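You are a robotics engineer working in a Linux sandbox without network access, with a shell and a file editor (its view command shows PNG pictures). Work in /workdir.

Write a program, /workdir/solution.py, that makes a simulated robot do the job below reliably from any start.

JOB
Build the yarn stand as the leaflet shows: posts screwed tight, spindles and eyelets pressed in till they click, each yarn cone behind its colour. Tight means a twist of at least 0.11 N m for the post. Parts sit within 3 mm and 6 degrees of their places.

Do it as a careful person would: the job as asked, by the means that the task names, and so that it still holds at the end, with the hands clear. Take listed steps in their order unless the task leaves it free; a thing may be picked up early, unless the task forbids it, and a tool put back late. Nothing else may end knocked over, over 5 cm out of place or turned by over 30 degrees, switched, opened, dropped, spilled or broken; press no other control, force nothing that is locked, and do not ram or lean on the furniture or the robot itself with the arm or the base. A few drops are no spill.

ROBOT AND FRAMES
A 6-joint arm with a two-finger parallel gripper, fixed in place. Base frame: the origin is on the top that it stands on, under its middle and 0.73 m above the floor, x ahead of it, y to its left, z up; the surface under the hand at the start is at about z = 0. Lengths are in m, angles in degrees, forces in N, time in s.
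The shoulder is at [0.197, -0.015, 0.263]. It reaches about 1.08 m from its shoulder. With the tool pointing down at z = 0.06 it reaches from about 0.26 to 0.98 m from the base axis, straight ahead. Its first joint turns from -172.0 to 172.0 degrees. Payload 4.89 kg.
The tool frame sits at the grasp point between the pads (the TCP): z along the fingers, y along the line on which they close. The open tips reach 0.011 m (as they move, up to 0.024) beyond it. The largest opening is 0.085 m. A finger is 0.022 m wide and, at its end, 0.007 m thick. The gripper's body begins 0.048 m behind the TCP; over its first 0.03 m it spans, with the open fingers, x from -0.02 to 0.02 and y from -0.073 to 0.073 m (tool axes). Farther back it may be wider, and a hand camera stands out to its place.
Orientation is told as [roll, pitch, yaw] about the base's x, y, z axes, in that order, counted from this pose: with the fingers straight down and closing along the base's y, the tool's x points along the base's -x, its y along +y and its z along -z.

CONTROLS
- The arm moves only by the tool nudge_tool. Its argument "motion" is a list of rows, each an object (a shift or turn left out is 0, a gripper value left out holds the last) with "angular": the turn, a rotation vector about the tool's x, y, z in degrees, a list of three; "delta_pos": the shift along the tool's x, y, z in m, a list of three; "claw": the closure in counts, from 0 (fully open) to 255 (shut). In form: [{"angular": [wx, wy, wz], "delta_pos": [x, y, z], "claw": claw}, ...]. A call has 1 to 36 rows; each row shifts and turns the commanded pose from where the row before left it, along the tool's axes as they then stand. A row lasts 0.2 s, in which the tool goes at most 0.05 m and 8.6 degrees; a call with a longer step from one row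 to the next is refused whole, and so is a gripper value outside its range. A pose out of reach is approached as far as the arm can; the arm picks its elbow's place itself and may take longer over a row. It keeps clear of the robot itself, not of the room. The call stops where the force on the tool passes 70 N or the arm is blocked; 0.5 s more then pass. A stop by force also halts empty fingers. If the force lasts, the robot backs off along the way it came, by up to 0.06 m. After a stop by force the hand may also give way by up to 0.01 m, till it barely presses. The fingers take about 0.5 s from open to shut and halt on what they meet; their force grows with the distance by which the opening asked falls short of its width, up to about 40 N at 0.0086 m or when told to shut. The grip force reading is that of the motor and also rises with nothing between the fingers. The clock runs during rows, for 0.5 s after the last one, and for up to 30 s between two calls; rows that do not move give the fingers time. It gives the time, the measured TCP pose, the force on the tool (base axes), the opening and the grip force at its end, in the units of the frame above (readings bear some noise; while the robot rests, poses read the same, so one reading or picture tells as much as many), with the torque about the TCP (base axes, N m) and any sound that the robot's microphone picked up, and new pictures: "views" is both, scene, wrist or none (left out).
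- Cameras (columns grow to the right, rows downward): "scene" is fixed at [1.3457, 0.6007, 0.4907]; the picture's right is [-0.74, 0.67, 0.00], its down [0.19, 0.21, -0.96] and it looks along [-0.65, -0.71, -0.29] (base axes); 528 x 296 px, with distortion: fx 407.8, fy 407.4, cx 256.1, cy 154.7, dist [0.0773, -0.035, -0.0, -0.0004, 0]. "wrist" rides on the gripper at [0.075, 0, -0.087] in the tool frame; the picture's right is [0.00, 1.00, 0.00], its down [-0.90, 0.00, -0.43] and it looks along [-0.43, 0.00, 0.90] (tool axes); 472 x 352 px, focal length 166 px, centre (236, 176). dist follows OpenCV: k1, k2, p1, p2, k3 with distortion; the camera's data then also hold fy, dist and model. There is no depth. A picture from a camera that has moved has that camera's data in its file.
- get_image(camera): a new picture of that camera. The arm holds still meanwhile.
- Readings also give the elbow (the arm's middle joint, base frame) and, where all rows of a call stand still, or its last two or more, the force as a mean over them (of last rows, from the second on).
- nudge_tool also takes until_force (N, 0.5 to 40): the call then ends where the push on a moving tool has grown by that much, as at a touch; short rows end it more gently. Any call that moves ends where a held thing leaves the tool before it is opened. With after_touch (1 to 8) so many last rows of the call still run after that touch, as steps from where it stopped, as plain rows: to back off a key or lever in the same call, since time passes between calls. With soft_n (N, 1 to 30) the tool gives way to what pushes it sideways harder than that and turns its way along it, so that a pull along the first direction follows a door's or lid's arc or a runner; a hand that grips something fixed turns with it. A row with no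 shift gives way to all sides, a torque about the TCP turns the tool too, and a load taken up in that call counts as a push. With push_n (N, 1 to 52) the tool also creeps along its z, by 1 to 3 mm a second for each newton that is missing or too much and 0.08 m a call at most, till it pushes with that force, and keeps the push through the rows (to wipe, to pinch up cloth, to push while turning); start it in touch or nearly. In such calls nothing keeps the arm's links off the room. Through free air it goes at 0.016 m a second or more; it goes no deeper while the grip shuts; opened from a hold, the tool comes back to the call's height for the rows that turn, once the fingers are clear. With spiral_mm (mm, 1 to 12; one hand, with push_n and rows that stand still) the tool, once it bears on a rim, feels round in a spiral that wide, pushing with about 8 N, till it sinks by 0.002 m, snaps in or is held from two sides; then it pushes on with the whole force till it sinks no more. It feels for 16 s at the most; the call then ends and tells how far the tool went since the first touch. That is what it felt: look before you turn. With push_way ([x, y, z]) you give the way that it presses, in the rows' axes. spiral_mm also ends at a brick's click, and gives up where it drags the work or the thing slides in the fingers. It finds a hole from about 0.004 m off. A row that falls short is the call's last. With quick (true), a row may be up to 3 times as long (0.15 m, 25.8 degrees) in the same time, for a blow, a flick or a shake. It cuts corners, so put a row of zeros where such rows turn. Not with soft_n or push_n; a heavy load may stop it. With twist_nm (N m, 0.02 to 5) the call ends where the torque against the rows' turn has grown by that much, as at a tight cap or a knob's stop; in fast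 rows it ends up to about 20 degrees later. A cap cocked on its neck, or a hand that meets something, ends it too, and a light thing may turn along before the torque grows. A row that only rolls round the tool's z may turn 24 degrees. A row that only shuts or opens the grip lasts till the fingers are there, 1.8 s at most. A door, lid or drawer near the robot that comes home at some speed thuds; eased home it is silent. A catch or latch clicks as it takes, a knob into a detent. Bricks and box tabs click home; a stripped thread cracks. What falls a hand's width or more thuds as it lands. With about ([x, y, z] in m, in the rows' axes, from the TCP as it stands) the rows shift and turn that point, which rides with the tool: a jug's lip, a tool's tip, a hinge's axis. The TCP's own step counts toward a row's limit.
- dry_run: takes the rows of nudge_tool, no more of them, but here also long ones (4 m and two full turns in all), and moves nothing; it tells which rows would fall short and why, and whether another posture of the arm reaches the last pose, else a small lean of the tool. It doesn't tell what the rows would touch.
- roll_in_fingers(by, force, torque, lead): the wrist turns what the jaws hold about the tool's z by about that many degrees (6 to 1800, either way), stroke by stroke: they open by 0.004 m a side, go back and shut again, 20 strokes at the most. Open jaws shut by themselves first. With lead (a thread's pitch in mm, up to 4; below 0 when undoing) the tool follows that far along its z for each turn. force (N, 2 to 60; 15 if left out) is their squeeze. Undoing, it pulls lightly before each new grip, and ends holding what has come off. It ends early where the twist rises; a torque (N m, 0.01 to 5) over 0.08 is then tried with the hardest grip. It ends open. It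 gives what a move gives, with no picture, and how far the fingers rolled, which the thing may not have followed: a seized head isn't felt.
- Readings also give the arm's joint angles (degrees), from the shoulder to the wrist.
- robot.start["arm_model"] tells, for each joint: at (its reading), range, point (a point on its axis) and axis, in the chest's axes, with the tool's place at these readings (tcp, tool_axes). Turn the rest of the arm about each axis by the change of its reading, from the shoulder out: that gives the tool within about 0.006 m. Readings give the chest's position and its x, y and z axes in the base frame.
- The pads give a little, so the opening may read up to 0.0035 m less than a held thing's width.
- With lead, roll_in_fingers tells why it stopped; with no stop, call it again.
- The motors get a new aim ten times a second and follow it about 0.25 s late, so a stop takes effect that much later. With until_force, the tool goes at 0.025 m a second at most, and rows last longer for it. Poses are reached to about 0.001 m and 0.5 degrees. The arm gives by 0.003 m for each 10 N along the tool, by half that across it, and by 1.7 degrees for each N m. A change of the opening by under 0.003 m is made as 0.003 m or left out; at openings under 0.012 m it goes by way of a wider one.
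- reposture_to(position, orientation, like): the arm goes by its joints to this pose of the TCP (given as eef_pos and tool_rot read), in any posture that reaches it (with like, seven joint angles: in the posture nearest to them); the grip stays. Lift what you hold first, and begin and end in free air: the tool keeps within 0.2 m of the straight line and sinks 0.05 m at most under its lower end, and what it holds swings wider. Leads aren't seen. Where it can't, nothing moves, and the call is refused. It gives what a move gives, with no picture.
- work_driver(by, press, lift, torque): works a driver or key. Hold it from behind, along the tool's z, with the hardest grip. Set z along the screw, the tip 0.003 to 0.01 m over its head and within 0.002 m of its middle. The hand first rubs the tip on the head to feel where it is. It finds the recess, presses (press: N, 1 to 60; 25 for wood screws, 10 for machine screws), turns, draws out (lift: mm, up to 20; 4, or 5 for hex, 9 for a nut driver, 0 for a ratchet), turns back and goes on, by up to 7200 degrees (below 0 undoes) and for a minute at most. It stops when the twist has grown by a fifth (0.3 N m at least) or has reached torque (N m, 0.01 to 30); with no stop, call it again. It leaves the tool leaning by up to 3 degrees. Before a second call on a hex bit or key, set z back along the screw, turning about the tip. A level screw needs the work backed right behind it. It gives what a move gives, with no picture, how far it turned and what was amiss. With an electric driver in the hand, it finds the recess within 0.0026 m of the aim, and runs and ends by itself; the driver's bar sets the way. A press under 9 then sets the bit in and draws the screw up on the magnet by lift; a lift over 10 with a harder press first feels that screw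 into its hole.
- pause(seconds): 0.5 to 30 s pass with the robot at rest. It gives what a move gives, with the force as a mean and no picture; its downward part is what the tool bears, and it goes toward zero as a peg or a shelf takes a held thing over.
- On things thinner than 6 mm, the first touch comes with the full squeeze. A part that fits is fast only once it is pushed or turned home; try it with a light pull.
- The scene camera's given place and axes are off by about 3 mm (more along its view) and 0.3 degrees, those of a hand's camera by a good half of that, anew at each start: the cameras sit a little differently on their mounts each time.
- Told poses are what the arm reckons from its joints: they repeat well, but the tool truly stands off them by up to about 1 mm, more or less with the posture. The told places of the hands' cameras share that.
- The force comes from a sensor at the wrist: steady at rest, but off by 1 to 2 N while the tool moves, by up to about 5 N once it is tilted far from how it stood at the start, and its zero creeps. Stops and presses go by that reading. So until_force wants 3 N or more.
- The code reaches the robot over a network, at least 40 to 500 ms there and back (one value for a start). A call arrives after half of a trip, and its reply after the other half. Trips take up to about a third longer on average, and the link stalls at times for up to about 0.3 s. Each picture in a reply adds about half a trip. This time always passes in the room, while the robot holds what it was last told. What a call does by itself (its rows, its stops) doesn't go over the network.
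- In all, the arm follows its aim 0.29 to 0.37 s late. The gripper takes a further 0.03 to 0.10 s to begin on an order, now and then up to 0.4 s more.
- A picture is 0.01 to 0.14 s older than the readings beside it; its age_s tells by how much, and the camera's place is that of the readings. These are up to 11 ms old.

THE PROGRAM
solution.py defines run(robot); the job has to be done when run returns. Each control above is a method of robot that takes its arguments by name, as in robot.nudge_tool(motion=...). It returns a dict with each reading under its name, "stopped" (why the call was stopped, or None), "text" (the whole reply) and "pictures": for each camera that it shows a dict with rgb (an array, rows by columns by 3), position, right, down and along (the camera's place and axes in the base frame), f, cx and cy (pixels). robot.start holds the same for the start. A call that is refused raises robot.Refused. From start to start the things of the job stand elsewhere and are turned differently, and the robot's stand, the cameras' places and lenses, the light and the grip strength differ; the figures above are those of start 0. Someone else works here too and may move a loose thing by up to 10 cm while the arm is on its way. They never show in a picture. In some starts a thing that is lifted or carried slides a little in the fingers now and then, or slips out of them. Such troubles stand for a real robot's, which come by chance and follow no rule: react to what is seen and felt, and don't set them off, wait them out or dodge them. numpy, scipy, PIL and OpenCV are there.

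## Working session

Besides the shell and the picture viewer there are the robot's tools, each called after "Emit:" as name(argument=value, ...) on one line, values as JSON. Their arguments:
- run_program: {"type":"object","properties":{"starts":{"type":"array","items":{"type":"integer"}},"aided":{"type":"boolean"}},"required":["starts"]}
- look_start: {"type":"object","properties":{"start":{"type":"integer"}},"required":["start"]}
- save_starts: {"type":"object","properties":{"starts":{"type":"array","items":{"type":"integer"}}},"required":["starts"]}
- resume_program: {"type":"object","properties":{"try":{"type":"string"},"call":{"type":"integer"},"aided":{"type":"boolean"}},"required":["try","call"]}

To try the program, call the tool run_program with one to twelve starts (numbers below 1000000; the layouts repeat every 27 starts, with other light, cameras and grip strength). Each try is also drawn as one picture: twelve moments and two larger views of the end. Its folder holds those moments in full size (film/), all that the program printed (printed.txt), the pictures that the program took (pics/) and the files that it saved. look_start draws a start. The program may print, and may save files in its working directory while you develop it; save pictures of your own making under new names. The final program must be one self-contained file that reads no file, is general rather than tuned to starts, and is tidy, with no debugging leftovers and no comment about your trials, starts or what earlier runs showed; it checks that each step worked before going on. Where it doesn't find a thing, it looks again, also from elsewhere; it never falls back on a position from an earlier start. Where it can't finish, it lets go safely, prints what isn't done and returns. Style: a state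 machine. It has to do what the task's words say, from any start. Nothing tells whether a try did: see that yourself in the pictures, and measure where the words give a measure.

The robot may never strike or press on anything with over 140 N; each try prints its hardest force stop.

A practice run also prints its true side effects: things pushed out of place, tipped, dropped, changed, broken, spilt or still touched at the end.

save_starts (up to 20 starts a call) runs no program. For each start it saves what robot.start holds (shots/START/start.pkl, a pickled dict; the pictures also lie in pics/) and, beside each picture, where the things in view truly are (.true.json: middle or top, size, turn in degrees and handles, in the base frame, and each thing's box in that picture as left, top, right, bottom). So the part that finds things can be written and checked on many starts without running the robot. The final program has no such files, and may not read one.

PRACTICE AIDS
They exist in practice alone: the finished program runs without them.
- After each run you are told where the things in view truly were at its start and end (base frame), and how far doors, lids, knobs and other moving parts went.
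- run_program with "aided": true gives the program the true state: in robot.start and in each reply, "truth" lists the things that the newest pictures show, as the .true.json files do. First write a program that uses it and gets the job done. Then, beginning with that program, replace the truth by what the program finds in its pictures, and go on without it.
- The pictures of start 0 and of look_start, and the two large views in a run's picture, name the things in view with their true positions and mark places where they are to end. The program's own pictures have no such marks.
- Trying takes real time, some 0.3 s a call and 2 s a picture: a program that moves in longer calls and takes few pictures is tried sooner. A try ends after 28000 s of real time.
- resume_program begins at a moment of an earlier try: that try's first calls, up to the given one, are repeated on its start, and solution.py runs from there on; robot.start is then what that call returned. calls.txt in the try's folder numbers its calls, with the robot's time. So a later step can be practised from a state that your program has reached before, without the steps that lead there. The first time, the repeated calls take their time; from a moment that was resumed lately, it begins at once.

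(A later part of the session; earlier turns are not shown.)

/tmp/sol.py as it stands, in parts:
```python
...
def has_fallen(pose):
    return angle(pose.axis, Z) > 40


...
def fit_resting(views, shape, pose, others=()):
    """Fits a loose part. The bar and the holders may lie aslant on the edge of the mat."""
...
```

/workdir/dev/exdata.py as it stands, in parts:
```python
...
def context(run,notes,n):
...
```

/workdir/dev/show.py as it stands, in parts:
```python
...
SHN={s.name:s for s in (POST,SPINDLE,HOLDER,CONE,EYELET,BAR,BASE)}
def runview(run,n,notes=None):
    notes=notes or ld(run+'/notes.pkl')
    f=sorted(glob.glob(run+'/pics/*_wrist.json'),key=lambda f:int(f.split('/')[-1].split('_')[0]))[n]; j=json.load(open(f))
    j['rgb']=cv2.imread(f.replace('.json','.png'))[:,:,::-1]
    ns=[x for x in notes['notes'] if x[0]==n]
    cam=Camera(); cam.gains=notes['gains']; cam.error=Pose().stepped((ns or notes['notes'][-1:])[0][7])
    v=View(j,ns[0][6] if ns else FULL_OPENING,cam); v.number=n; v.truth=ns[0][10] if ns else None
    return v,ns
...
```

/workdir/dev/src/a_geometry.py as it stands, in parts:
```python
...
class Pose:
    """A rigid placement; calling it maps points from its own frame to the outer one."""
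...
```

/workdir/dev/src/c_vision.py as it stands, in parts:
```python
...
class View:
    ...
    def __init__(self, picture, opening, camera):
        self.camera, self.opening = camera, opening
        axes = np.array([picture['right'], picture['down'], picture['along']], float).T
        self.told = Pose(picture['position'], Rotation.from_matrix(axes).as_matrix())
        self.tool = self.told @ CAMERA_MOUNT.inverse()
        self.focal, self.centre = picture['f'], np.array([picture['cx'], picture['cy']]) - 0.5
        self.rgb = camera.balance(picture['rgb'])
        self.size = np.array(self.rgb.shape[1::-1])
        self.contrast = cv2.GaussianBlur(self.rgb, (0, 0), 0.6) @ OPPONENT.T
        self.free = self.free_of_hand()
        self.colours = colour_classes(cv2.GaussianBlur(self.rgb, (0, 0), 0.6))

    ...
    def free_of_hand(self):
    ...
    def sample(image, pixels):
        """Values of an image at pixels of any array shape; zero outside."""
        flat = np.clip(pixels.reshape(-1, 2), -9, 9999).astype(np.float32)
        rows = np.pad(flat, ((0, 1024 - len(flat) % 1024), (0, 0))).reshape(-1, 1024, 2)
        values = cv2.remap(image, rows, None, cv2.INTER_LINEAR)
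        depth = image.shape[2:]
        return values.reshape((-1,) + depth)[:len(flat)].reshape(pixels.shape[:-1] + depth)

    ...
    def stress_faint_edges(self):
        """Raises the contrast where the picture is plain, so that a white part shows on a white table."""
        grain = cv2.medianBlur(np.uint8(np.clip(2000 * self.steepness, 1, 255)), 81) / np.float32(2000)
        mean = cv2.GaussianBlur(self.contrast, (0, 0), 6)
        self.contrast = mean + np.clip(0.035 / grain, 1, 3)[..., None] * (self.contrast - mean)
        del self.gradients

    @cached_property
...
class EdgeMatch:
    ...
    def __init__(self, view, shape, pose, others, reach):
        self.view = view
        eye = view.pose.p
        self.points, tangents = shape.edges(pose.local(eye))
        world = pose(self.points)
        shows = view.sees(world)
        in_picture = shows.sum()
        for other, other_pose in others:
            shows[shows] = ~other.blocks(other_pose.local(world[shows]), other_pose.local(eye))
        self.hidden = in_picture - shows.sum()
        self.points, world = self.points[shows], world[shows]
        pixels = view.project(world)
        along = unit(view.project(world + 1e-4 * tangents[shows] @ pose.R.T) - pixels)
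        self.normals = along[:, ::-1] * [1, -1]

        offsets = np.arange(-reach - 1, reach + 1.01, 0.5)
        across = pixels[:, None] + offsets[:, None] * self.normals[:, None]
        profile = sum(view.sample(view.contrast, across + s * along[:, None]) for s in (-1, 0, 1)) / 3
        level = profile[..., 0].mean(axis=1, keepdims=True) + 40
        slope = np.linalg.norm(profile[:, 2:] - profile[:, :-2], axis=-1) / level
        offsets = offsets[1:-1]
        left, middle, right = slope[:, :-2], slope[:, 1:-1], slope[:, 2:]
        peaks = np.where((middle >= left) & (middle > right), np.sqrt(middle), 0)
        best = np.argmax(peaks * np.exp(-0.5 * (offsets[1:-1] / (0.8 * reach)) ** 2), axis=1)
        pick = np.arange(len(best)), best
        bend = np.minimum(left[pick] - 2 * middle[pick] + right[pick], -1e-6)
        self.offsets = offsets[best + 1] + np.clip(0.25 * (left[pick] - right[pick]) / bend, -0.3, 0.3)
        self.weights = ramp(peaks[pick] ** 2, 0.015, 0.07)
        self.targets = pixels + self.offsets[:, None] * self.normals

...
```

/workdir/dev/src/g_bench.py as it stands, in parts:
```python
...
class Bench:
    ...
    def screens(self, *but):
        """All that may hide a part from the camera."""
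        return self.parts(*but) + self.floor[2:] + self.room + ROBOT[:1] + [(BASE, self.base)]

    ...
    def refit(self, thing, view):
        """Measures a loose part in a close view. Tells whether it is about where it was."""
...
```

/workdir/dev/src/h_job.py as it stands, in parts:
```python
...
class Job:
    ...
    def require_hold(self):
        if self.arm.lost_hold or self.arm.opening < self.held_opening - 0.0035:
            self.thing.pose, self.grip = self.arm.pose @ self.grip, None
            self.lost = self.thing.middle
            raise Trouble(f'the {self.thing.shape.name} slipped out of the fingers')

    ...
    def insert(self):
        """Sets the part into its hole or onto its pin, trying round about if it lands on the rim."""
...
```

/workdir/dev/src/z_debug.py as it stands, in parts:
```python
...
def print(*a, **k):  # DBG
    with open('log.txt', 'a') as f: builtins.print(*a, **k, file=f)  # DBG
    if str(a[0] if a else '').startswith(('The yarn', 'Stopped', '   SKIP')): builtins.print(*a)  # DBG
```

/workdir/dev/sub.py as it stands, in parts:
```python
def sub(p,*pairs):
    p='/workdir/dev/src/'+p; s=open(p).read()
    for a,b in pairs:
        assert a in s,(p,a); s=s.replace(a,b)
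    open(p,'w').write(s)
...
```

```bash
cd /workdir; sed -n 331,611p dev/src/h_job.py; cat dev/src/z_debug.py
```

```text
        """The obstacles other than this step's part and those that it sits on."""
        return self.bench.obstacles(self.thing, *(
            t for t in self.bench.things
            if t.built_in and t.shape is not BAR and abs(t.pose.p[0] - self.step.place) < 0.01))

    def carry(self):
        """Brings the part over its seat, turned so that the hand has room there."""
        thing, refused = self.thing, []
        for _ in range(10):
            obstacles = self.obstacles_at_seat()
            obstacles.barred += refused
            spin = plan_placing(self.seat(), thing.shape, self.grip, self.grasp.opening, obstacles,
                                self.arm.roll)
            if spin is None:
                break
            self.spin = spin
            planned = self.tool_for(0)
            over = self.tool_for(max(self.how.entry + 0.035, 0.1))
            if not self.bench.can_travel(within_reach(over), planned, self.load(), [thing]):
                refused.append(planned)
            elif self.bring(over):
                self.look_while_holding()
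                if distance_between(self.tool_for(0), planned) < 0.008:
                    return State.INSERT
        raise Trouble(f'the {thing.shape.name} could not be brought to its place')

    def line_up(self, offset):
        """Comes down to just over the rim, steering the part's foot by the measured pose."""
        arm, entry = self.arm, self.how.entry
        trim = np.zeros(3)
        for gap in (0.008, 0.0055, 0.0035):
            arm.move(self.tool_for(entry + gap, offset + trim), stride=0.01)
            self.require_hold()
            miss = (self.seat().p + offset - arm.pose(self.grip.p)) * [1, 1, 0]
            print('   line up', miss[:2] * 1000, end='')  # DBG
            trim += np.clip(0.8 * miss, -0.001, 0.001)
        print()  # DBG

    def insert(self):
        """Sets the part into its hole or onto its pin, trying round about if it lands on the rim."""
        arm, how = self.arm, self.how
        arm.clicked = False
        for offset in PROBES:
            for _ in range(3):
                arm.move(self.tool_for(how.entry + 0.012), stride=0.02)
                before = self.tool_for(0)
                self.look_while_holding()
                if distance_between(self.tool_for(0), before) < 0.003:
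                    break
            self.line_up(offset)
            for force in (4, 7):
                if self.height() > how.inside:
                    arm.feel(-(self.height() - how.inside + 0.007) * Z, force, stride=0.0015)
                    self.require_hold()
                    print('   probe', offset[:2] * 1000, 'height %.1f' % (self.height() * 1000), 'miss', (self.seat().p - arm.pose(self.grip.p))[:2] * 1000, arm.force)  # DBG
            if self.height() < how.inside:
                shape = self.step.shape
                return State.SCREW if shape is POST else State.PRESS if shape in CLICKING else State.LOWER
            arm.move(arm.aim.shifted(0.006 * Z), stride=0.003)
        raise Trouble(f'the {self.thing.shape.name} does not go in')

    # -------------------------------------------------- fastening it

    def turn_post(self, degrees, rate, **options):
        """Turns the held post clockwise about its own axis, by rate degrees a row."""
        arm, count = self.arm, int(degrees / rate) + 1
        axis = Pose(arm.aim(self.grip.p) if rate < 8.6 else arm.aim.p)
        about = -Z if rate < 8.6 else arm.aim.axis
        poses = [axis @ Pose(R=turn(about, degrees * i / count)) @ axis.inverse() @ arm.aim
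                 for i in range(1, count + 1)]
        before = arm.roll
        if arm.follow(poses, **options) and 'push_n' in options:
            arm.aim = arm.aim.shifted((arm.pose.p[2] - arm.aim.p[2] - GIVE * options['push_n']) * Z)
        print('   turned %.0f' % (arm.roll - before), 'z %.1f' % (self.height() * 1000), arm.force, arm.torque, (arm.stopped or '')[:40])  # DBG
        return arm.roll - before

    def regrip_post(self, foot):
        """Opens, turns the hand upright and back as far as it goes, and takes the post again."""
        arm, how = self.arm, self.how
        self.grip = Pose((0, 0, how.tips + tip_reach(how.width)), DOWN)
        self.grasp = Grasp(Pose(foot), self.grip.inverse(), how.width, how.width + 0.02)
        centre = pointing(foot + self.grip.p[2] * Z, yaw_of(arm.aim))
        arm.grip(how.width + 0.012)
        poses = between(arm.aim, arm.aim.shifted(max(centre.p[2] - arm.aim.p[2], 0) * Z))
        poses += between(poses[-1], centre)
        back = ROLL_LIMIT - 3 + posture(centre)[1]
        count = int(back / 23) + 1
        poses += [centre @ Pose(R=turn(Z, -back * i / count)) for i in range(1, count + 1)]
        arm.follow(poses)
        arm.grip(0)
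        arm.rest()
        self.held_opening = how.width
        self.require_hold()

    def screw(self):
        """Turns the post in, fast at first and slowly towards the end, till it resists enough."""
        arm, turned = self.arm, 0
        foot = self.seat().p if self.grip is None else arm.pose(self.grip.p)

        def foot_now():
            return np.r_[foot[:2], self.seat().p[2] + max(0.0037 - turned / 360 * 0.001, 0)]

        if self.grip is None or angle(arm.aim.axis, -Z) > 15:
            self.regrip_post(foot_now())
        while turned < 2400 and not self.step.fastened:
            if ROLL_LIMIT - arm.roll < 60:
                self.regrip_post(foot_now())
            room = ROLL_LIMIT - 3 - arm.roll
            rate = 8 if turned == 0 else 22 if turned + 60 < 1280 else 6
            turned += max(self.turn_post(min(room, 35 * rate, 1280 - turned if rate == 22 else room), rate,
                                         push_n=4, twist_nm=0.1 if rate < 7 else 0.14), 10)
            self.require_hold()
            if arm.stopped:
                if ROLL_LIMIT - arm.roll < 45:
                    self.regrip_post(foot_now())
                self.step.fastened = self.tighten()
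        print('   total turn %.0f' % turned)  # DBG
        return State.CHECK

    def tighten(self):
        """Turns on in small steps, reading the twist at rest. Tells whether the post is tight."""
        twists = []
        for _ in range(20):
            self.turn_post(2, 2.5)
            twists.append(self.arm.torque[2])
            if len(twists) >= 3 and (np.median(twists[-3:]) > TIGHT or min(twists[-2:]) > 1.3 * TIGHT):
                return True
            if len(twists) >= 6 and max(twists[-3:]) < 0.06:
                break
        return False

    def push_home(self, hardest):
        """Pushes down harder and harder till something clicks or that force is reached; eases off."""
        arm = self.arm
        start, rest = arm.aim, arm.force[2]
        for depth in np.arange(0.004, 0.028, 0.0025):
            if arm.clicked or arm.stopped and depth > 0.005 or arm.force[2] - rest > hardest - 6:
                break
            arm.move(start.shifted(-depth * Z), stride=0.002)
            print('   press %.1f' % (depth * 1000), 'z %.1f' % ((arm.pose.p[2] - start.p[2]) * 1000), arm.force, arm.clicked)  # DBG
        arm.move(arm.aim.shifted(max(arm.force[2] - rest - 2, 0) * GIVE * Z), stride=0.004)

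    def press(self):
        """Presses the held part in till it clicks."""
        if angle(self.arm.aim.axis, -Z) < 37:
            self.push_home(HARDEST_PRESS)
        self.step.fastened = self.arm.clicked
        return State.CHECK

    def lower(self):
        """Slides the part down its spindle or tenons till it sits."""
        arm = self.arm
        for force in (6, 9, 12, 12):
            if self.height() > 0.012:
                arm.feel(-(self.height() - 0.004) * Z, force)
                self.require_hold()
            if self.height() <= 0.012:
                arm.feel(-(self.height() + 0.003) * Z, force, stride=0.002)
                self.require_hold()
            print('   lowered', 'height %.1f' % (self.height() * 1000), arm.force, arm.torque)  # DBG
            if self.height() < 0.002:
                break
        return State.CHECK

    def reach_top(self, opening):
        """Brings the fingertips just over the top of the part at its seat, or raises Trouble."""
        thing, tool = self.thing, None
        top = np.r_[self.seat().p[:2], thing.pose(thing.shape.skin)[:, 2].max()]
        for _ in range(3):
            tool = plan_touching(top, opening, self.obstacles_at_seat(), self.arm.roll)
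            over = tool.shifted(max(top[2] + 0.012, self.seat().p[2] + self.how.entry + 0.012) * Z - top[2] * Z)
            if self.bench.travel(over, Load(opening), opening):
                return
        raise Trouble(f'the top of the {thing.shape.name} is out of reach')

    def tamp(self):
        """Presses a part that is not yet home with the fingertips."""
        arm, step = self.arm, self.step
        self.reach_top(0.015 if step.shape is HOLDER else 0)
        over, arm.clicked = arm.aim, False
        arm.feel(-0.1 * Z, 5, stride=0.004)
        self.push_home(HARDEST_PRESS if step.shape in CLICKING else 16)
        arm.move(over.shifted(0.02 * Z), stride=0.02)
        if step.shape in CLICKING and not (step.fastened or arm.clicked) and step.attempts > 1:
            self.doubts.append(f'No click was heard from the {step}.')
        step.fastened = step.fastened or arm.clicked or step.attempts > 1
        arm.grip(0.05)
        return State.CHECK

    # -------------------------------------------------- checking, and what to do about trouble

    def let_go(self):
        """Opens the fingers and draws them back, clear of the part."""
        arm, thing, opening = self.arm, self.thing, self.grasp.opening
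        thing.pose, self.grip = arm.pose @ self.grip, None
        arm.grip(opening)
        arm.move(within_reach(backed_off(arm.aim, opening, thing.shape, thing.pose, 0.025)), stride=0.015)

    def leave_part(self):
        """Lowers what the hand may still hold onto whatever is below, and lets go."""
        if self.grip is not None:
            self.arm.feel(-self.load().lowest(self.arm.aim) * Z, 4)
            self.let_go()

    def check(self):
        """Lets go, and sees whether the part sits where it belongs."""
        arm, bench, thing, step = self.arm, self.bench, self.thing, self.step
        if self.grip is not None:
            self.let_go()
        views, home = [arm.look()], False
        for bearing in (None, 0, 180):
            if bearing is not None:
                heading = np.degrees(np.arctan2(bench.base.R[1, 1], bench.base.R[0, 1]))
                views.append(bench.look_at(thing.middle, 0.17, heading + bearing))
            bench.refit_base(views[-1])
            seat = self.seat() @ self.spin
            pose, quality = fit_on_seat(views, thing.shape, seat, self.how.entry, bench.parts(thing))
            note(self.arm, 'check', views[-1], thing.shape, pose, quality, seat)  # DBG
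            home = quality > 0.36 and np.linalg.norm(pose.p - seat.p) < 0.0028
            if home:
                break
        if quality < 0.36:
            self.lost = thing.middle
            step.fastened = False
            raise Trouble(f'the {thing.shape.name} is not at its place')
        if home and (step.fastened or step.shape not in CLICKING + (POST,)):
            thing.pose, thing.built_in = bench.base.inverse() @ seat, True
            self.steps.pop(0)
            return State.NEXT_STEP
        thing.pose, self.trouble = pose, f'the {thing.shape.name} does not go home'
        step.attempts += 1
        if step.attempts >= ATTEMPTS:
            return State.FINISH
        if step.shape is not POST:
            return State.TAMP
        step.fastened = False
        self.reach_top(0.04)
        return State.SCREW

    def retry(self):
        """Frees the hand after some trouble, and begins the step again."""
        arm, step, thing = self.arm, self.step, self.thing
        step.attempts += 1
        if self.grip is not None:
            arm.move(arm.aim.shifted(0.012 * Z), stride=0.004)
            for _ in range(3):
                if self.grip is not None:
                    self.put_down(self.grasp.part)
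            self.leave_part()
        elif self.lost is None and thing in self.bench.things:
            arm.grip(self.grasp.opening)
            arm.move(within_reach(arm.aim.shifted(-0.04 * arm.aim.axis)), stride=0.015)
        if debug_skip(self): return State.NEXT_STEP  # DBG
        if step.attempts >= ATTEMPTS:
            return State.FINISH
        if self.lost is not None:
            if 'slipped' in self.trouble and np.linalg.norm((self.lost - self.seat().p)[:2]) < 0.015:
                self.lost = None
                arm.grip(self.grasp.opening)
                arm.move(within_reach(backed_off(arm.aim, arm.opening, thing.shape, thing.pose, 0.025)))
                return State.CHECK
            self.bench.things.remove(thing)
        return State.FIND

    def finish(self):
        """Tells how far the job got, and moves the hand clear."""
        if self.steps == []:
            print('The yarn stand is built.')
        else:
            print(f'Stopped, because {self.trouble}. Not done:')
            for step in self.steps or ['everything']:
                print(f'  {step}')
        for doubt in self.doubts:
            print(doubt)
        self.leave_part()
        self.bench.look_from(pointing(self.arm.aim.p * [1, 1, 0] + 0.33 * Z, yaw_of(self.arm.aim)))
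        return State.DONE


def run(robot):
    Job(robot).run()
# DBG
# DBG
np.set_printoptions(precision=2, suppress=True, linewidth=200)  # DBG
NOTES = []  # DBG
def note(arm, label, view, shape, pose, quality, prior=None):  # DBG
    if pose is None: return print('  ', label, 'nothing')  # DBG
    d = (prior or pose).step_to(pose) * [1000, 1000, 1000, 57.3, 57.3, 57.3]  # DBG
    true = [np.array(t['centre']) for t in view.truth or [] if t['name'].endswith(shape.name)]  # DBG
    mid = pose(Z * shape.height / 2 * (1 if isinstance(shape, Round) else -1))  # DBG
    err = min(((mid - t) * 1000 for t in true), key=np.linalg.norm, default='')  # DBG
    print(f'   #{view.number} {label} {shape.name} q {quality:.2f}', d, 'err' * len(true[:1]), err)  # DBG
    NOTES.append((view.number, label, shape.name, pose.p, pose.R, quality, view.opening, Pose().step_to(arm.camera.error), (prior or pose).p, (prior or pose).R, view.truth))  # DBG
def save_notes(job):  # DBG
    pickle.dump({'notes': NOTES, 'gains': job.arm.camera.gains}, open('notes.pkl', 'wb'))  # DBG
IDS = {0: (0.127, -0.63, 0.324), 1: (0.543, 0.191, 0.29), 2: (0.445, -0.239, 0.345), 3: (0.483, 0.06, 0.322), 4: (0.425, -0.238, 0.3), 5: (0.222, -0.5, 0.264), 6: (0.429, -0.406, 0.34), 7: (0.534, -0.055, 0.315), 8: (0.295, -0.538, 0.26), 9: (0.513, -0.251, 0.317), 10: (0.168, -0.516, 0.328), 11: (0.516, -0.32, 0.337), 12: (0.13, -0.527, 0.294), 13: (0.588, 0.057, 0.311), 14: (0.485, -0.202, 0.304), 15: (0.554, -0.264, 0.35), 16: (0.448, 0.056, 0.335), 17: (0.438, -0.082, 0.318), 18: (0.443, -0.461, 0.297), 19: (0.235, -0.484, 0.325), 20: (0.512, -0.333, 0.292), 21: (0.43, -0.105, 0.276), 22: (0.253, -0.53, 0.309), 23: (0.511, -0.335, 0.352), 24: (0.574, -0.036, 0.333), 25: (0.49, -0.085, 0.32), 26: (0.32, -0.289, 0.312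)}  # DBG
MODES = {**{s: 'psHCBE' for s in (0, 3, 5, 9, 13, 16, 22, 24, 26)}, **{s: 'pSHCBE' for s in (7, 11, 18)}}  # DBG
def mode(job):  # DBG
    p = np.array(job.arm.robot.start['eef_pos']); s = min(IDS, key=lambda k: np.linalg.norm(p - IDS[k]))  # DBG
    return MODES.get(s, '') if np.linalg.norm(p - IDS[s]) < 0.002 else ''  # DBG
RNG = np.random.default_rng(int(__import__('time').time() * 1e6) % 2 ** 31)  # DBG
LETTER = {POST: 'p', SPINDLE: 's', HOLDER: 'h', CONE: 'c', BAR: 'b', EYELET: 'e'}  # DBG
def debug_steps(job):  # DBG
    m = mode(job)  # DBG
    return [s for s in job.steps if not m or LETTER[s.shape] in m.lower()]  # DBG
FLUNG = []  # DBG
def debug_state(job, state):  # DBG
    arm, bench, thing = job.arm, job.bench, job.thing  # DBG
    if state is State.CARRY and LETTER[thing.shape].upper() in mode(job) and FLUNG.count(job.step) < (3 if thing.shape is BAR else 1):  # DBG
        FLUNG.append(job.step); seat = bench.base @ job.step.seat  # DBG
        spin = plan_placing(seat, thing.shape, job.grip, job.grasp.opening, job.obstacles_at_seat(), arm.roll) or Pose()  # DBG
        route = plan_route(arm.aim, within_reach((seat @ spin @ job.grip.inverse()).shifted(0.11 * Z)), job.load(), bench.obstacles(thing))  # DBG
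        n = int(RNG.integers(6, 12) + 3 * (thing.shape is BAR))  # DBG
        if route:  # DBG
            rows = rows_through([arm.aim] + route[:n])  # DBG
            rows[-2]['claw'] = arm.claw(job.grasp.width + 0.012)  # DBG
            arm.read(arm.robot.nudge_tool(motion=rows)); arm.aim = arm.pose  # DBG
            arm.grip(job.grasp.width + 0.012); arm.rest()  # DBG
            print('   FLUNG after', n, 'of', len(route), 'at', (arm.pose @ job.grip).p * 1000)  # DBG
            arm.lost_hold = True; job.require_hold()  # DBG
    return state  # DBG
def debug_skip(job):  # DBG
    if job.step.attempts < ATTEMPTS: return False  # DBG
    bad = job.steps.pop(0)  # DBG
    print('   SKIPPED', bad)  # DBG
    gone = {POST: (BAR, EYELET), BAR: (EYELET,)}.get(bad.shape, ())  # DBG
    same = {SPINDLE: (HOLDER, CONE), HOLDER: (CONE,)}.get(bad.shape, ())  # DBG
    job.steps = [s for s in job.steps if s.shape not in gone and not (s.shape in same and s.place == bad.place)]  # DBG
    return True  # DBG
import builtins  # DBG
def print(*a, **k):  # DBG
    with open('log.txt', 'a') as f: builtins.print(*a, **k, file=f)  # DBG
    if str(a[0] if a else '').startswith(('The yarn', 'Stopped', '   SKIP')): builtins.print(*a)  # DBG
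```

```bash
cd /workdir; cat dev/lib.py dev/exdata.py dev/t_ver2.py dev/sub.py dev/build.py; cat dev/show.py | head -40
```

```text
import sys,pickle,time,glob
sys.path.insert(0,'/workdir/dev')
import build
open('/tmp/sol.py','w').write(build.source())
sys.path.insert(0,'/tmp')
from sol import *
from builtins import print
import builtins, sol; sol.print=lambda *a,**k: builtins.print(*a,**k) if VERBOSE else None
VERBOSE=False
from geo import grid as tile
def ld(f): return pickle.load(open(f,'rb'))
def mkview(f,cam):
    d=ld(f); return View(d['pic'],d['op'],cam)
def draw(view,items,size=440,label='',crop=True,others=()):
    ms=[EdgeMatch(view,s,p,others,1.5) for s,p in items]
    px=np.concatenate([view.project(p(m.points)) for m,(s,p) in zip(ms,items)]+[np.zeros((0,2))])
    if crop and len(px): lo=px.min(0)-6;hi=px.max(0)+6
    else: lo=np.zeros(2);hi=view.size*1.0
    s=size/max(hi-lo);c=(lo+hi)/2
    M=np.array([[s,0,size/2-s*c[0]],[0,s,size/2-s*c[1]]])
    im=cv2.warpAffine(np.clip(view.rgb*(0.6+0.4*view.free[...,None])+np.array([0,0,60])*(1-view.free[...,None]),0,255)[:,:,::-1].astype(np.uint8),M,(size,size),flags=cv2.INTER_CUBIC)
    good=np.concatenate([(m.weights>0.5)&(abs(m.offsets)<0.8) for m in ms]+[np.zeros(0,bool)])
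    for u,g in zip(px,good): cv2.circle(im,tuple(np.round((u-c)*s+size/2).astype(int)),1,(255,255,0) if g else (255,0,255),-1)
    cv2.putText(im,label,(3,14),0,0.5,(0,255,255),1)
    return im
np.set_printoptions(precision=4,suppress=True,linewidth=170)
cals=ld('/workdir/dev/cals.pkl')
def calcam(s):
    cam=Camera(); cam.gains=cals[s][0]; cam.error=Pose().stepped(cals[s][1]); return cam,Pose(cals[s][2],cals[s][3])
SH={'post':POST,'cone spindle':SPINDLE,'cone holder':HOLDER,'yarn cone':CONE,'eyelet':EYELET}
def truths(s):
    kit=ld(f'/workdir/runs/013_start{s}/kit.pkl'); out={k:[] for k in SH.values()}
    for t in kit['truth']:
        if t['name'] in SH and t['name']!='eyelet': out[SH[t['name']]].append(np.array(t['centre']))
    out[EYELET]=[kit['o']+turn(Z,kit['yaw'])@[u,0.117,0.0195] for u in (.23,.27,.31,.35)]
    return out
from show import *
import re
def context(run,notes,n):
    N=notes['notes']; log=open(run+'/log.txt').read()
    b0=[x for x in N if x[1]=='spot base' and x[5]>0.48][0]
    bs=[x for x in N if x[1]=='base' and x[5]>0.42]
    first=Pose(bs[0][8],bs[0][9]) if bs else Pose(b0[3],b0[4])
    bs=[x for x in bs if x[0]<n]
    class A: pass
    b=Bench(A()); b.base=first; b.furnish()
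    if bs: b.base=Pose(bs[-1][3],bs[-1][4])
    return b
def cases(pattern='017'):
    out=[]
    for run in sorted(glob.glob(f'/workdir/runs/{pattern}_start*')):
        notes=ld(run+'/notes.pkl'); ex=[x for x in notes['notes'] if x[1]=='examine']
        for i in range(0,len(ex),3):
            x=ex[i]; shape=SHN[x[2]]; pose=Pose(x[3],x[4]); mid=pose(shape.middle)
            tr=[np.linalg.norm(np.array(t['centre'])-mid) for y in ex[i:i+3] for t in y[10] or [] if t['name'].endswith(shape.name)]
            out.append(dict(run=run,n=x[0],shape=shape.name,p=x[3],R=x[4],q=x[5],mid=mid,err=min(tr,default=1),name=run.split('start')[1]+'#%d'%x[0]))
    return out
_notes={}
def load_case(c):
    notes=_notes.setdefault(c['run'],None) or ld(c['run']+'/notes.pkl'); _notes[c['run']]=notes
    views=[runview(c['run'],c['n']+k,notes)[0] for k in range(3)]
    return SHN[c['shape']],Pose(c['p'],c['R']),views,context(c['run'],notes,c['n'])
if __name__=='__main__':
    cs=cases()
    from collections import Counter
    print(Counter((c['shape'],c['err']<0.005) for c in cs))
    for s in SHN:
        print(s,'true',np.round(sorted(c['q'] for c in cs if c['shape']==s and c['err']<0.005),2))
        print(s,'false top',[(c['name'],round(c['q'],2),int(c['err']*1000)) for c in sorted(cs,key=lambda c:-c['q']) if c['shape']==s and c['err']>=0.005][:14])
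from exdata import *
import dropdata,os
rows=[]
def feats(name,true,shape,colour,views,pose,b):
    g=b.ground(); scr=b.screens()
    q0=proof(views,shape,pose,scr) if shape is not SPINDLE else SHINE.score(views,pose(shape.middle)[None],pose.axis[None])[0]
    for v in views: v.stress_faint_edges()
    if shape is SPINDLE:
        m,a=pose(SPINDLE.middle),pose.axis; sh=np.array([0,0.094,-0.094])
        s=SHINE.score(views,m+sh[:,None]*a,np.tile(a,(len(sh),1))); q1=s[0]-0.5*max(s[1:].max(),0)
    else: q1=proof(views,shape,pose,scr)
    pts=pose(np.concatenate([inner_points(shape),inner_points(shape)*[-1.5,-1.5,1]]))
    share=[colour_share([v],colour,pts) for v in views]
    hover=nearest(pose(shape.skin),g).min()
    rows.append((shape.name,true,q1,name,q0,share,hover))
seen=set()
for c in cases():
    if c['shape'] not in('eyelet','spindle') or c['q']<0.4 or c['shape']=='spindle' and c['q']<0.5: continue
    key=(c['run'],tuple(np.round(c['mid'][:2]/0.01)))
    if key in seen: continue
    seen.add(key)
    shape,pose,views,b=load_case(c); feats(c['name'],c['err']<0.005 or c['name'] in('12#62','23#36','12#68','23#42'),shape,MATERIAL[shape],views,pose,b)
for f in dropdata.FILES:
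    d,shape,views,b=dropdata.load(f)
    if shape in(SPINDLE,EYELET) and os.path.exists('/tmp/fit_%s.pkl'%d['name']):
        p,R,q=ld('/tmp/fit_%s.pkl'%d['name']); feats('d'+d['name'],True,shape,MATERIAL[shape],views,Pose(p,R),b)
np.set_printoptions(precision=2)
for s,t,q1,name,q0,share,hover in sorted(rows,key=lambda r:r[:3]):
    if t or q1>0.43: print(s[:3],int(t),name.ljust(7),'%.2f %.2f'%(q0,q1),np.array(share),'%.0f'%(hover*1000))
def sub(p,*pairs):
    p='/workdir/dev/src/'+p; s=open(p).read()
    for a,b in pairs:
        assert a in s,(p,a); s=s.replace(a,b)
    open(p,'w').write(s)
def cut(p,a,b,new):
    p='/workdir/dev/src/'+p; s=open(p).read()
    i=s.index(a); j=s.index(b,i) if b else len(s)
    open(p,'w').write(s[:i]+new+s[j:])
import glob,sys
def source(final=False):
    text=''.join(open(f).read() for f in sorted(glob.glob('/workdir/dev/src/*.py')))
    if final: text=''.join(l for l in text.splitlines(True) if not l.rstrip().endswith('# DBG'))
    return text.rstrip()+'\n'
if __name__=='__main__':
    open('/workdir/solution.py','w').write(source('--final' in sys.argv))
# usage: show.py run number[:label] ...   draws noted fits
from lib import *
import json
SHN={s.name:s for s in (POST,SPINDLE,HOLDER,CONE,EYELET,BAR,BASE)}
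def runview(run,n,notes=None):
    notes=notes or ld(run+'/notes.pkl')
    f=sorted(glob.glob(run+'/pics/*_wrist.json'),key=lambda f:int(f.split('/')[-1].split('_')[0]))[n]; j=json.load(open(f))
    j['rgb']=cv2.imread(f.replace('.json','.png'))[:,:,::-1]
    ns=[x for x in notes['notes'] if x[0]==n]
    cam=Camera(); cam.gains=notes['gains']; cam.error=Pose().stepped((ns or notes['notes'][-1:])[0][7])
    v=View(j,ns[0][6] if ns else FULL_OPENING,cam); v.number=n; v.truth=ns[0][10] if ns else None
    return v,ns
if __name__=='__main__':
    ims=[]
    for a in sys.argv[1:]:
        if a.startswith('runs'): run=a; continue
        n,_,lab=a.partition(':'); v,ns=runview(run,int(n))
        items=[(SHN[x[2]],Pose(x[3],x[4])) for x in ns if x[1].startswith(lab.replace('full','')) ]
        ims.append(draw(v,items,size=400,label=f'{run[5:]} {a}',crop=lab!='full' and bool(items)))
    cv2.imwrite('dev/v.png',tile(ims,4))
```

```bash
cd /workdir; for s in 0 3 5 7 9 11 13 16 18 22 24 26; do echo "== $s"; grep -c . runs/018_start$s/log.txt; grep -E "TROUBLE|FLUNG|SKIPPED|REFUSED" runs/018_start$s/log.txt | cut -c1-90 | awk '{printf "%s | ", $0} END {print ""}' | sed -e 's/   TROUBLE the /T:/g; s/slipped out of the fingers/slip/g; s/   FLUNG after [0-9]* of [0-9]* at \[[^]]*\] | //g' | cut -c1-900; done
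```

```text
== 0
570
T:cone holder slip | T:cone holder slip | T:cone holder slip | T:cone holder slip | T:cone holder slip | T:cone holder slip | T:yarn cone slip | 
== 3
323
T:cone holder slip | T:cone holder slip | 
== 5
502
T:cone holder slip | T:cone holder slip | T:cone holder slip | T:cone holder slip | T:cone holder did not stay where it was put | 
== 7
488
T:spindle slip | T:spindle slip | T:spindle slip | T:spindle slip | T:cone holder slip | T:cone holder slip | 
== 9
878
T:cone holder slip | T:cone holder slip | T:cone holder slip | T:cone holder slip | T:yarn cone slip | T:yarn cone slip | T:yarn cone slip | T:yarn cone slip | T:yarn cone is hemmed in | T:yarn cone is hemmed in | T:yarn cone is hemmed in | 
== 11
1552
T:spindle slip | T:spindle slip | T:spindle is hemmed in | T:spindle slip | T:fingers met something on their way down | T:fingers met something on their way down | T:fingers met something on their way down | T:fingers met something on their way down | T:fingers met something on their way down | T:fingers met something on their way down | T:fingers met something on their way down | T:fingers met something on their way down | T:fingers met something on their way down | T:fingers met something on their way down | T:fingers met something on their way down | T:fingers met something on their way down | T:fingers met something on their way down |    SKIPPED spindle at +35 mm from the middle of the base | T:fingers met something on their way down | T:fingers met something on their way down | T:fingers met something on their way down | T:fingers met something on their way down | T:fingers met som
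== 13
638
T:cone holder slip | T:cone holder slip | T:cone holder slip | T:cone holder slip | T:yarn cone slip | T:yarn cone slip | T:yarn cone slip | 
== 16
404
T:cone holder slip | T:cone holder slip | T:cone holder is hemmed in | T:cone holder is hemmed in | 
== 18
296
T:spindle slip | T:spindle slip | T:spindle slip | 
== 22
2092
T:cone holder slip | T:cone holder slip | T:cone holder slip | T:cone holder slip | T:cone holder slip | T:yarn cone slip | T:yarn cone slip | T:yarn cone slip | T:yarn cone slip | T:yarn cone slip |    TROUBLE no yellow yarn cone was found within reach |    TROUBLE no yellow yarn cone was found within reach |    TROUBLE no yellow yarn cone was found within reach |    SKIPPED yellow yarn cone at -105 mm from the middle of the base | T:guide bar slip | T:guide bar is not at its place | T:guide bar slip | T:guide bar is not at its place | T:guide bar is hemmed in | T:guide bar slip | T:guide bar is not at its place | T:eyelet slip | T:eyelet is not at its place | T:fingers did not close on the eyelet | T:eyelet does not go in | T:eyelet slip | T:eyelet slip | T:eyelet slip |    TROUBLE no loose eyelet was found within reach | T:fingers met something on their way down | T:fingers did not cl
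== 24
503
T:spindle slip | T:cone holder slip | T:cone holder slip | T:cone holder slip | T:cone holder slip | T:cone holder slip | 
== 26
387
T:cone holder slip | T:cone holder slip | T:cone holder slip | 
```

```bash
cd /workdir; cp -r dev/src dev/src_018; python - <<'E'
import sys; sys.path.insert(0,'dev')
from sub import *
sub('c_vision.py',
("""        self.free = self.free_of_hand()
""","""        self.gain = np.ones_like(self.rgb[..., 0])
        self.free = self.free_of_hand()
"""),
('''        """Raises the contrast where the picture is plain, so that a white part shows on a white table."""
''','''        """Makes more of edges where the picture is plain, so that a white part shows on a white table."""
'''),
("""        mean = cv2.GaussianBlur(self.contrast, (0, 0), 6)
        self.contrast = mean + np.clip(0.035 / grain, 1, 3)[..., None] * (self.contrast - mean)
        del self.gradients
""","""        self.gain = np.clip(0.035 / grain, 1, 3)
        self.gradients *= self.gain[..., None] ** 2
"""),
("""        level = profile[..., 0].mean(axis=1, keepdims=True) + 40
""","""        level = (profile[..., 0].mean(axis=1) + 40) / np.maximum(view.sample(view.gain, pixels), 1)
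"""),
("axis=-1) / level\n        offsets","axis=-1) / level[:, None]\n        offsets"))
E
cat > dev/t_refit.py <<'E'
from exdata import *
rows=[]
for run in sorted(glob.glob('/workdir/runs/018_start*')):
    notes=ld(run+'/notes.pkl')
    for x in notes['notes']:
        if x[1]!='refit' or not np.isfinite(x[3]).all() and 0: continue
        shape=SHN[x[2]]; prior=Pose(x[8],x[9])
        if has_fallen(prior) or not np.isfinite(x[8]).all(): continue
        b=context(run,notes,x[0]); out=[]
        for stress in (0,1):
            v=runview(run,x[0],notes)[0]
            if stress: v.stress_faint_edges()
            pose,q=fit_resting([v],shape,prior,b.screens())
            mid=pose(Z * shape.height / 2 * (1 if isinstance(shape, Round) else -1))
            err=min((np.linalg.norm((mid-np.array(t['centre']))[:2]) for t in x[10] or [] if t['name'].endswith(shape.name)),default=1)
            out+=[q,err*1000]
        rows.append((shape.name,run.split('start')[1]+'#%d'%x[0],x[5],*out,float(np.median(v.gain))))
pickle.dump(rows,open('/tmp/refit.pkl','wb'))
for s in SHN:
    r=np.array([x[2:] for x in rows if x[0]==s])
    if not len(r): continue
    ok=r[:,2]<3
    print(s,len(r),ok.sum(),'q plain',np.percentile(r[ok,1],[0,10,50]),'q stress',np.percentile(r[ok,3],[0,10,50]),'err',np.percentile(r[ok,2],[50,90,100]),np.percentile(r[ok,4],[50,90,100]))
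    for x in rows:
        if x[0]==s and (x[4]>3 or x[6]>2 or min(x[3],x[5])<0.45): print('   ',x[1],np.round(x[2:],2))
E
cd dev; time python t_refit.py 2>&1 | cut -c1-200 | head -90
```

```text
post 52 52 q plain [0.5242 0.6116 0.6903] q stress [0.5292 0.6115 0.6905] err [0.6073 1.5143 2.1871] [0.6069 1.5119 2.1819]
    16#10 [0.74 0.74 2.06 0.74 2.06 1.11]
    16#11 [0.72 0.72 2.19 0.72 2.18 1.  ]
    16#15 [0.61 0.61 2.09 0.61 2.09 1.09]
spindle 105 105 q plain [0.5402 0.6591 0.7665] q stress [0.5402 0.6591 0.7665] err [0.9107 1.6874 1.9411] [0.9107 1.6874 1.9411]
cone holder 143 142 q plain [0.6254 0.7125 0.7979] q stress [0.6296 0.7133 0.7993] err [0.8964 1.4465 2.0966] [0.8908 1.4479 2.1036]
    13#41 [0.82 0.82 2.06 0.82 2.06 1.21]
    22#74 [ 0.01  0.   71.52  0.01 72.1   1.11]
    9#88 [0.7  0.7  2.1  0.71 2.1  1.84]
    9#89 [0.81 0.81 2.01 0.81 2.01 1.84]
yarn cone 47 47 q plain [0.6272 0.6874 0.7639] q stress [0.6448 0.688  0.7691] err [0.8628 1.5423 1.914 ] [0.8628 1.545  1.8986]
eyelet 52 5 q plain [0.3546 0.4574 0.6694] q stress [0.3546 0.4574 0.6694] err [0.4814 1.9225 2.8426] [0.4814 1.9225 2.8426]
    11#341 [  0.69   0.69 120.16   0.69 120.16   1.  ]
    11#342 [  0.8    0.8  120.17   0.8  120.17   1.  ]
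    11#349 [  0.75   0.75 119.12   0.75 119.12   1.  ]
    11#350 [  0.79   0.79 119.03   0.79 119.03   1.  ]
    11#354 [ 0.68  0.68 80.13  0.68 80.13  1.  ]
    11#355 [ 0.75  0.75 80.18  0.75 80.18  1.  ]
    11#362 [ 0.69  0.69 80.4   0.69 80.4   1.  ]
    11#363 [ 0.8   0.8  80.06  0.8  80.06  1.  ]
    11#364 [ 0.73  0.73 80.22  0.73 80.22  1.  ]
    11#369 [ 0.72  0.72 40.24  0.72 40.24  1.  ]
    11#370 [ 0.79  0.79 40.16  0.79 40.16  1.  ]
    11#455 [  0.29   0.29 409.26   0.29 409.26   1.25]
    22#323 [  0.81   0.81 120.67   0.81 120.67   1.  ]
    22#324 [  0.74   0.74 120.79   0.74 120.79   1.  ]
    22#337 [  0.88   0.88 227.85   0.88 227.85   1.  ]
    22#338 [  0.82   0.82 227.86   0.82 227.86   1.  ]
    22#339 [  0.82   0.82 227.93   0.82 227.93   1.  ]
    22#355 [ 0.79  0.79 80.66  0.79 80.66  1.01]
    22#356 [ 0.74  0.74 80.59  0.74 80.59  1.  ]
    22#379 [ 0.83  0.83 80.67  0.83 80.67  1.04]
    22#380 [ 0.72  0.72 80.37  0.72 80.37  1.  ]
    22#385 [ 0.77  0.77 40.53  0.77 40.53  1.17]
    22#386 [ 0.69  0.69 40.64  0.69 40.64  1.04]
    22#413 [  0.67   0.62 291.54   0.67 291.54   1.09]
    22#414 [  0.66   0.66 291.5    0.66 291.5    1.25]
    22#430 [  0.34   0.34 100.96   0.34 100.96   1.  ]
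    22#432 [0.33 0.33 8.63 0.33 8.63 1.27]
    22#434 [0.35 0.35 2.84 0.35 2.84 1.23]
    22#435 [ 0.36  0.36 33.93  0.36 33.93  1.21]
    22#437 [0.48 0.48 3.99 0.48 3.99 1.03]
    22#438 [0.46 0.46 5.31 0.46 5.31 1.21]
    22#439 [0.47 0.47 5.21 0.47 5.21 1.19]
    22#463 [  0.27   0.27 282.57   0.27 282.57   1.  ]
    22#465 [  0.4    0.4  355.39   0.4  355.39   1.04]
    22#483 [  0.39   0.39 399.13   0.39 399.13   1.3 ]
    22#501 [  0.31   0.31 408.38   0.31 408.38   1.46]
    22#512 [  0.86   0.86 173.23   0.86 173.23   1.  ]
    22#513 [  0.82   0.82 172.98   0.82 172.98   1.  ]
    22#514 [  0.76   0.76 172.92   0.76 172.92   1.  ]
    22#515 [  0.77   0.77 173.     0.77 173.     1.  ]
    22#541 [  0.28   0.28 403.34   0.28 403.34   1.49]
    22#559 [  0.38   0.38 345.3    0.38 345.3    1.01]
    22#560 [  0.48   0.48 352.88   0.48 352.88   1.01]
    22#561 [  0.41   0.41 353.15   0.41 353.15   1.08]
    22#562 [  0.43   0.43 353.25   0.43 353.25   1.11]
    22#581 [  0.33   0.33 284.56   0.33 284.56   1.32]
    22#599 [  0.29   0.29 400.57   0.29 400.57   1.23]
    22#617 [  0.32   0.32 409.63   0.32 409.63   1.25]
guide bar 25 25 q plain [0.6811 0.7973 0.8668] q stress [0.6811 0.7973 0.8668] err [0.6442 0.8358 1.0598] [0.6442 0.8358 1.0598]
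real	0m36.810s
user	0m36.064s
sys	0m0.380s
```

```bash
cd /workdir; f=runs/018_start11/log.txt; n=$(grep -n "hemmed" $f | head -1 | cut -d: -f1); sed -n "$((n-22)),$((n+95))p" $f | grep -vE "line up|probe|press [0-9]|base base|hand " | cut -c1-170
```

```text
 438.8 FIND spindle at -105 mm from the middle of the base
   route 1+1 rows of 22, room 0.040 ends 0.012
   route 1+1 rows of 12, room 0.040 ends 0.012
   route 1+1 rows of 6, room 0.040 ends 0.012
   route 1+1 rows of 6, room 0.040 ends 0.012
   route 1+1 rows of 7, room 0.040 ends 0.012
   route 1+1 rows of 5, room 0.040 ends 0.012
   found spindle 0.81(0.335 -0.172) 0.79(0.335 -0.242) 0.47(0.344 -0.236) 0.43(0.344 -0.181) 0.43(0.388 -0.165) 0.40(0.346 -0.166)
   leads 0.60(0.351 -0.151) 0.60(0.367 -0.171) 0.48(0.331 -0.155) 0.47(0.347 -0.135) 0.27(0.369 -0.195) 0.23(0.757 -0.417)
   route 1+4 rows of 13, room 0.040 ends 0.012
   route 4+4 rows of 16, room 0.040 ends 0.012
   route 4+4 rows of 16, room 0.040 ends 0.012
   examined 0.71 0.71 0.71 lean 75 [ 353.29 -154.55   24.51]
   #50 examine spindle q 0.71 [0. 0. 0. 0. 0. 0.] err [ 0.29 -0.55 -0.49]
   #51 examine spindle q 0.71 [0. 0. 0. 0. 0. 0.] err [ 0.29 -0.55 -0.49]
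   #52 examine spindle q 0.71 [0. 0. 0. 0. 0. 0.] err [ 0.29 -0.55 -0.49]
   grasp value -0.0397 tilt 18 op 0.019 roll 20 span 0.192
   route 4+5 rows of 19, room 0.040 ends 0.012
 485.3 SHOVE 
   shove [ 0.36 -0.11  0.05] [-0.21  0.37 -0.91] [-0.   -0.03  0.  ]
   route 4+5 rows of 12, room 0.040 ends 0.012
   shoved [  0.36 -30.48   1.26] [0.8 0.5 0.1]
   TROUBLE the spindle is hemmed in
 509.0 RETRY 
 509.0 FIND spindle at -105 mm from the middle of the base
   route 5+1 rows of 11, room 0.040 ends 0.007
   route 1+1 rows of 12, room 0.040 ends 0.012
   route 1+1 rows of 6, room 0.040 ends 0.012
   route 1+1 rows of 6, room 0.040 ends 0.012
   route 1+1 rows of 7, room 0.040 ends 0.012
   route 1+1 rows of 5, room 0.040 ends 0.012
   found spindle 0.79(0.335 -0.242) 0.77(0.335 -0.171) 0.45(0.865 -0.319) 0.44(0.344 -0.181) 0.42(0.388 -0.164) 0.42(0.344 -0.236)
   leads 0.52(0.329 -0.157) 0.51(0.347 -0.159) 0.45(0.365 -0.169) 0.45(0.339 -0.137) 0.31(0.339 -0.149) 0.23(0.865 -0.319)
   route 1+4 rows of 17, room 0.040 ends 0.012
   route 4+4 rows of 27, room 0.040 ends 0.012
   route 4+4 rows of 16, room 0.040 ends 0.012
   examined 0.73 0.73 0.73 lean 76 [ 354.04 -157.91   23.68]
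   #59 examine spindle q 0.73 [0. 0. 0. 0. 0. 0.] err [ 1.04  0.09 -0.32]
   #60 examine spindle q 0.73 [0. 0. 0. 0. 0. 0.] err [ 1.04  0.09 -0.32]
   #61 examine spindle q 0.73 [0. 0. 0. 0. 0. 0.] err [ 1.04  0.09 -0.32]
   grasp value 0.0235 tilt 0 op 0.032 roll 7 span 0.248
   route 4+2 rows of 9, room 0.032 ends -0.001
   route 4+2 rows of 9, room 0.032 ends -0.001
   #62 refit spindle q 0.82 [ 0.86  0.27 -0.03  0.    0.    0.  ] err [0.37 0.33 0.15]
 574.9 TAKE 
   #63 refit spindle q 0.71 [-0.05 -0.16  0.01  0.    0.    0.  ] err [0.21 0.33 0.16]
   grasp miss [ 0.09 -0.33  0.34]
   gripped 0.0119 of 0.0120 50.2 [ 0.3  -0.24  0.7 ] [0.03 0.06 0.02]
 584.3 CARRY 
   placing value 0.0128
   route 6+2 rows of 16, room 0.028 ends 0.012
   route 6+2 rows of 16, room 0.028 ends 0.012
 589.6 INSERT 
 598.6 PRESS 
   ! 605.4 snap None
 606.7 CHECK 
   #66 check spindle q 0.60 [ 0.15  0.49 -0.05  0.51 -0.22  0.  ] err [ 0.03  0.55 -0.14]
 610.5 NEXT_STEP 
 610.5 FIND spindle at +35 mm from the middle of the base
   grasp value 0.0226 tilt 0 op 0.032 roll -6 span 0.205
   route 2+2 rows of 14, room 0.027 ends 0.012
   route 2+2 rows of 14, room 0.027 ends 0.012
   #67 refit spindle q 0.76 [ 0.21 -0.34 -0.    0.    0.    0.  ] err [0.23 0.19 0.16]
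 618.4 TAKE 
   #68 refit spindle q 0.74 [-0.22  0.15 -0.07  0.    0.    0.  ] err [0.2  0.45 0.1 ]
   grasp miss [-0.3  -0.15  0.9 ]
   gripped 0.0119 of 0.0120 50.3 [ 0.04 -0.38  0.87] [0.   0.02 0.  ]
 627.8 CARRY 
   placing value 0.0239
   route 6+1 rows of 14, room 0.030 ends 0.012
   ! 630.7 thud None
   FLUNG after 9 of 15 at [ 475.36 -219.52  128.2 ]
   TROUBLE the spindle slipped out of the fingers
 633.1 RETRY 
 633.1 FIND spindle at +35 mm from the middle of the base
   route 2+1 rows of 8, room 0.034 ends 0.012
   route 1+1 rows of 12, room 0.040 ends 0.012
   route 1+1 rows of 6, room 0.040 ends 0.012
   route 1+1 rows of 6, room 0.040 ends 0.012
   route 1+1 rows of 7, room 0.040 ends 0.012
   route 1+1 rows of 5, room 0.040 ends 0.012
   found spindle 0.54(0.865 -0.321) 0.41(0.402 -0.165) 0.39(0.388 -0.164) 0.37(0.877 -0.312) 0.34(0.867 -0.308) 0.32(0.897 -0.320)
   leads 0.70(0.460 -0.199) 0.68(0.506 -0.195) 0.63(0.490 -0.197) 0.61(0.476 -0.197) 0.50(0.366 -0.169) 0.48(0.348 -0.161)
   route 1+5 rows of 4, room 0.040 ends 0.012
   route 5+2 rows of 22, room 0.031 ends 0.012
   route 2+3 rows of 12, room 0.027 ends 0.012
   examined 0.82 0.82 0.82 lean 91 [ 463.25 -198.38   14.49]
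   #75 examine spindle q 0.82 [0. 0. 0. 0. 0. 0.] err [ 0.25 -0.38  0.49]
   #76 examine spindle q 0.82 [0. 0. 0. 0. 0. 0.] err [ 0.25 -0.38  0.49]
   #77 examine spindle q 0.82 [0. 0. 0. 0. 0. 0.] err [ 0.25 -0.38  0.49]
   grasp value -0.0392 tilt 27 op 0.032 roll 125 span 0.235
   route 3+5 rows of 12, room 0.030 ends 0.012
   grasp value -0.0392 tilt 27 op 0.032 roll 125 span 0.235
   route 3+5 rows of 12, room 0.030 ends 0.012
   route 3+5 rows of 12, room 0.030 ends 0.012
   #78 refit spindle q 0.89 [ 0.05  0.01  0.13 -0.3  -0.03 -0.31] err [ 0.38 -0.12  0.46]
 701.4 TAKE 
   TROUBLE the fingers met something on their way down
 705.5 RETRY 
 708.1 FIND spindle at +35 mm from the middle of the base
   grasp value -0.0413 tilt 5 op 0.032 roll 138 span 0.357
   route 5+5 rows of 10, room 0.033 ends -0.000
   grasp value -0.0413 tilt 5 op 0.032 roll 138 span 0.357
   route 5+5 rows of 10, room 0.033 ends -0.000
```

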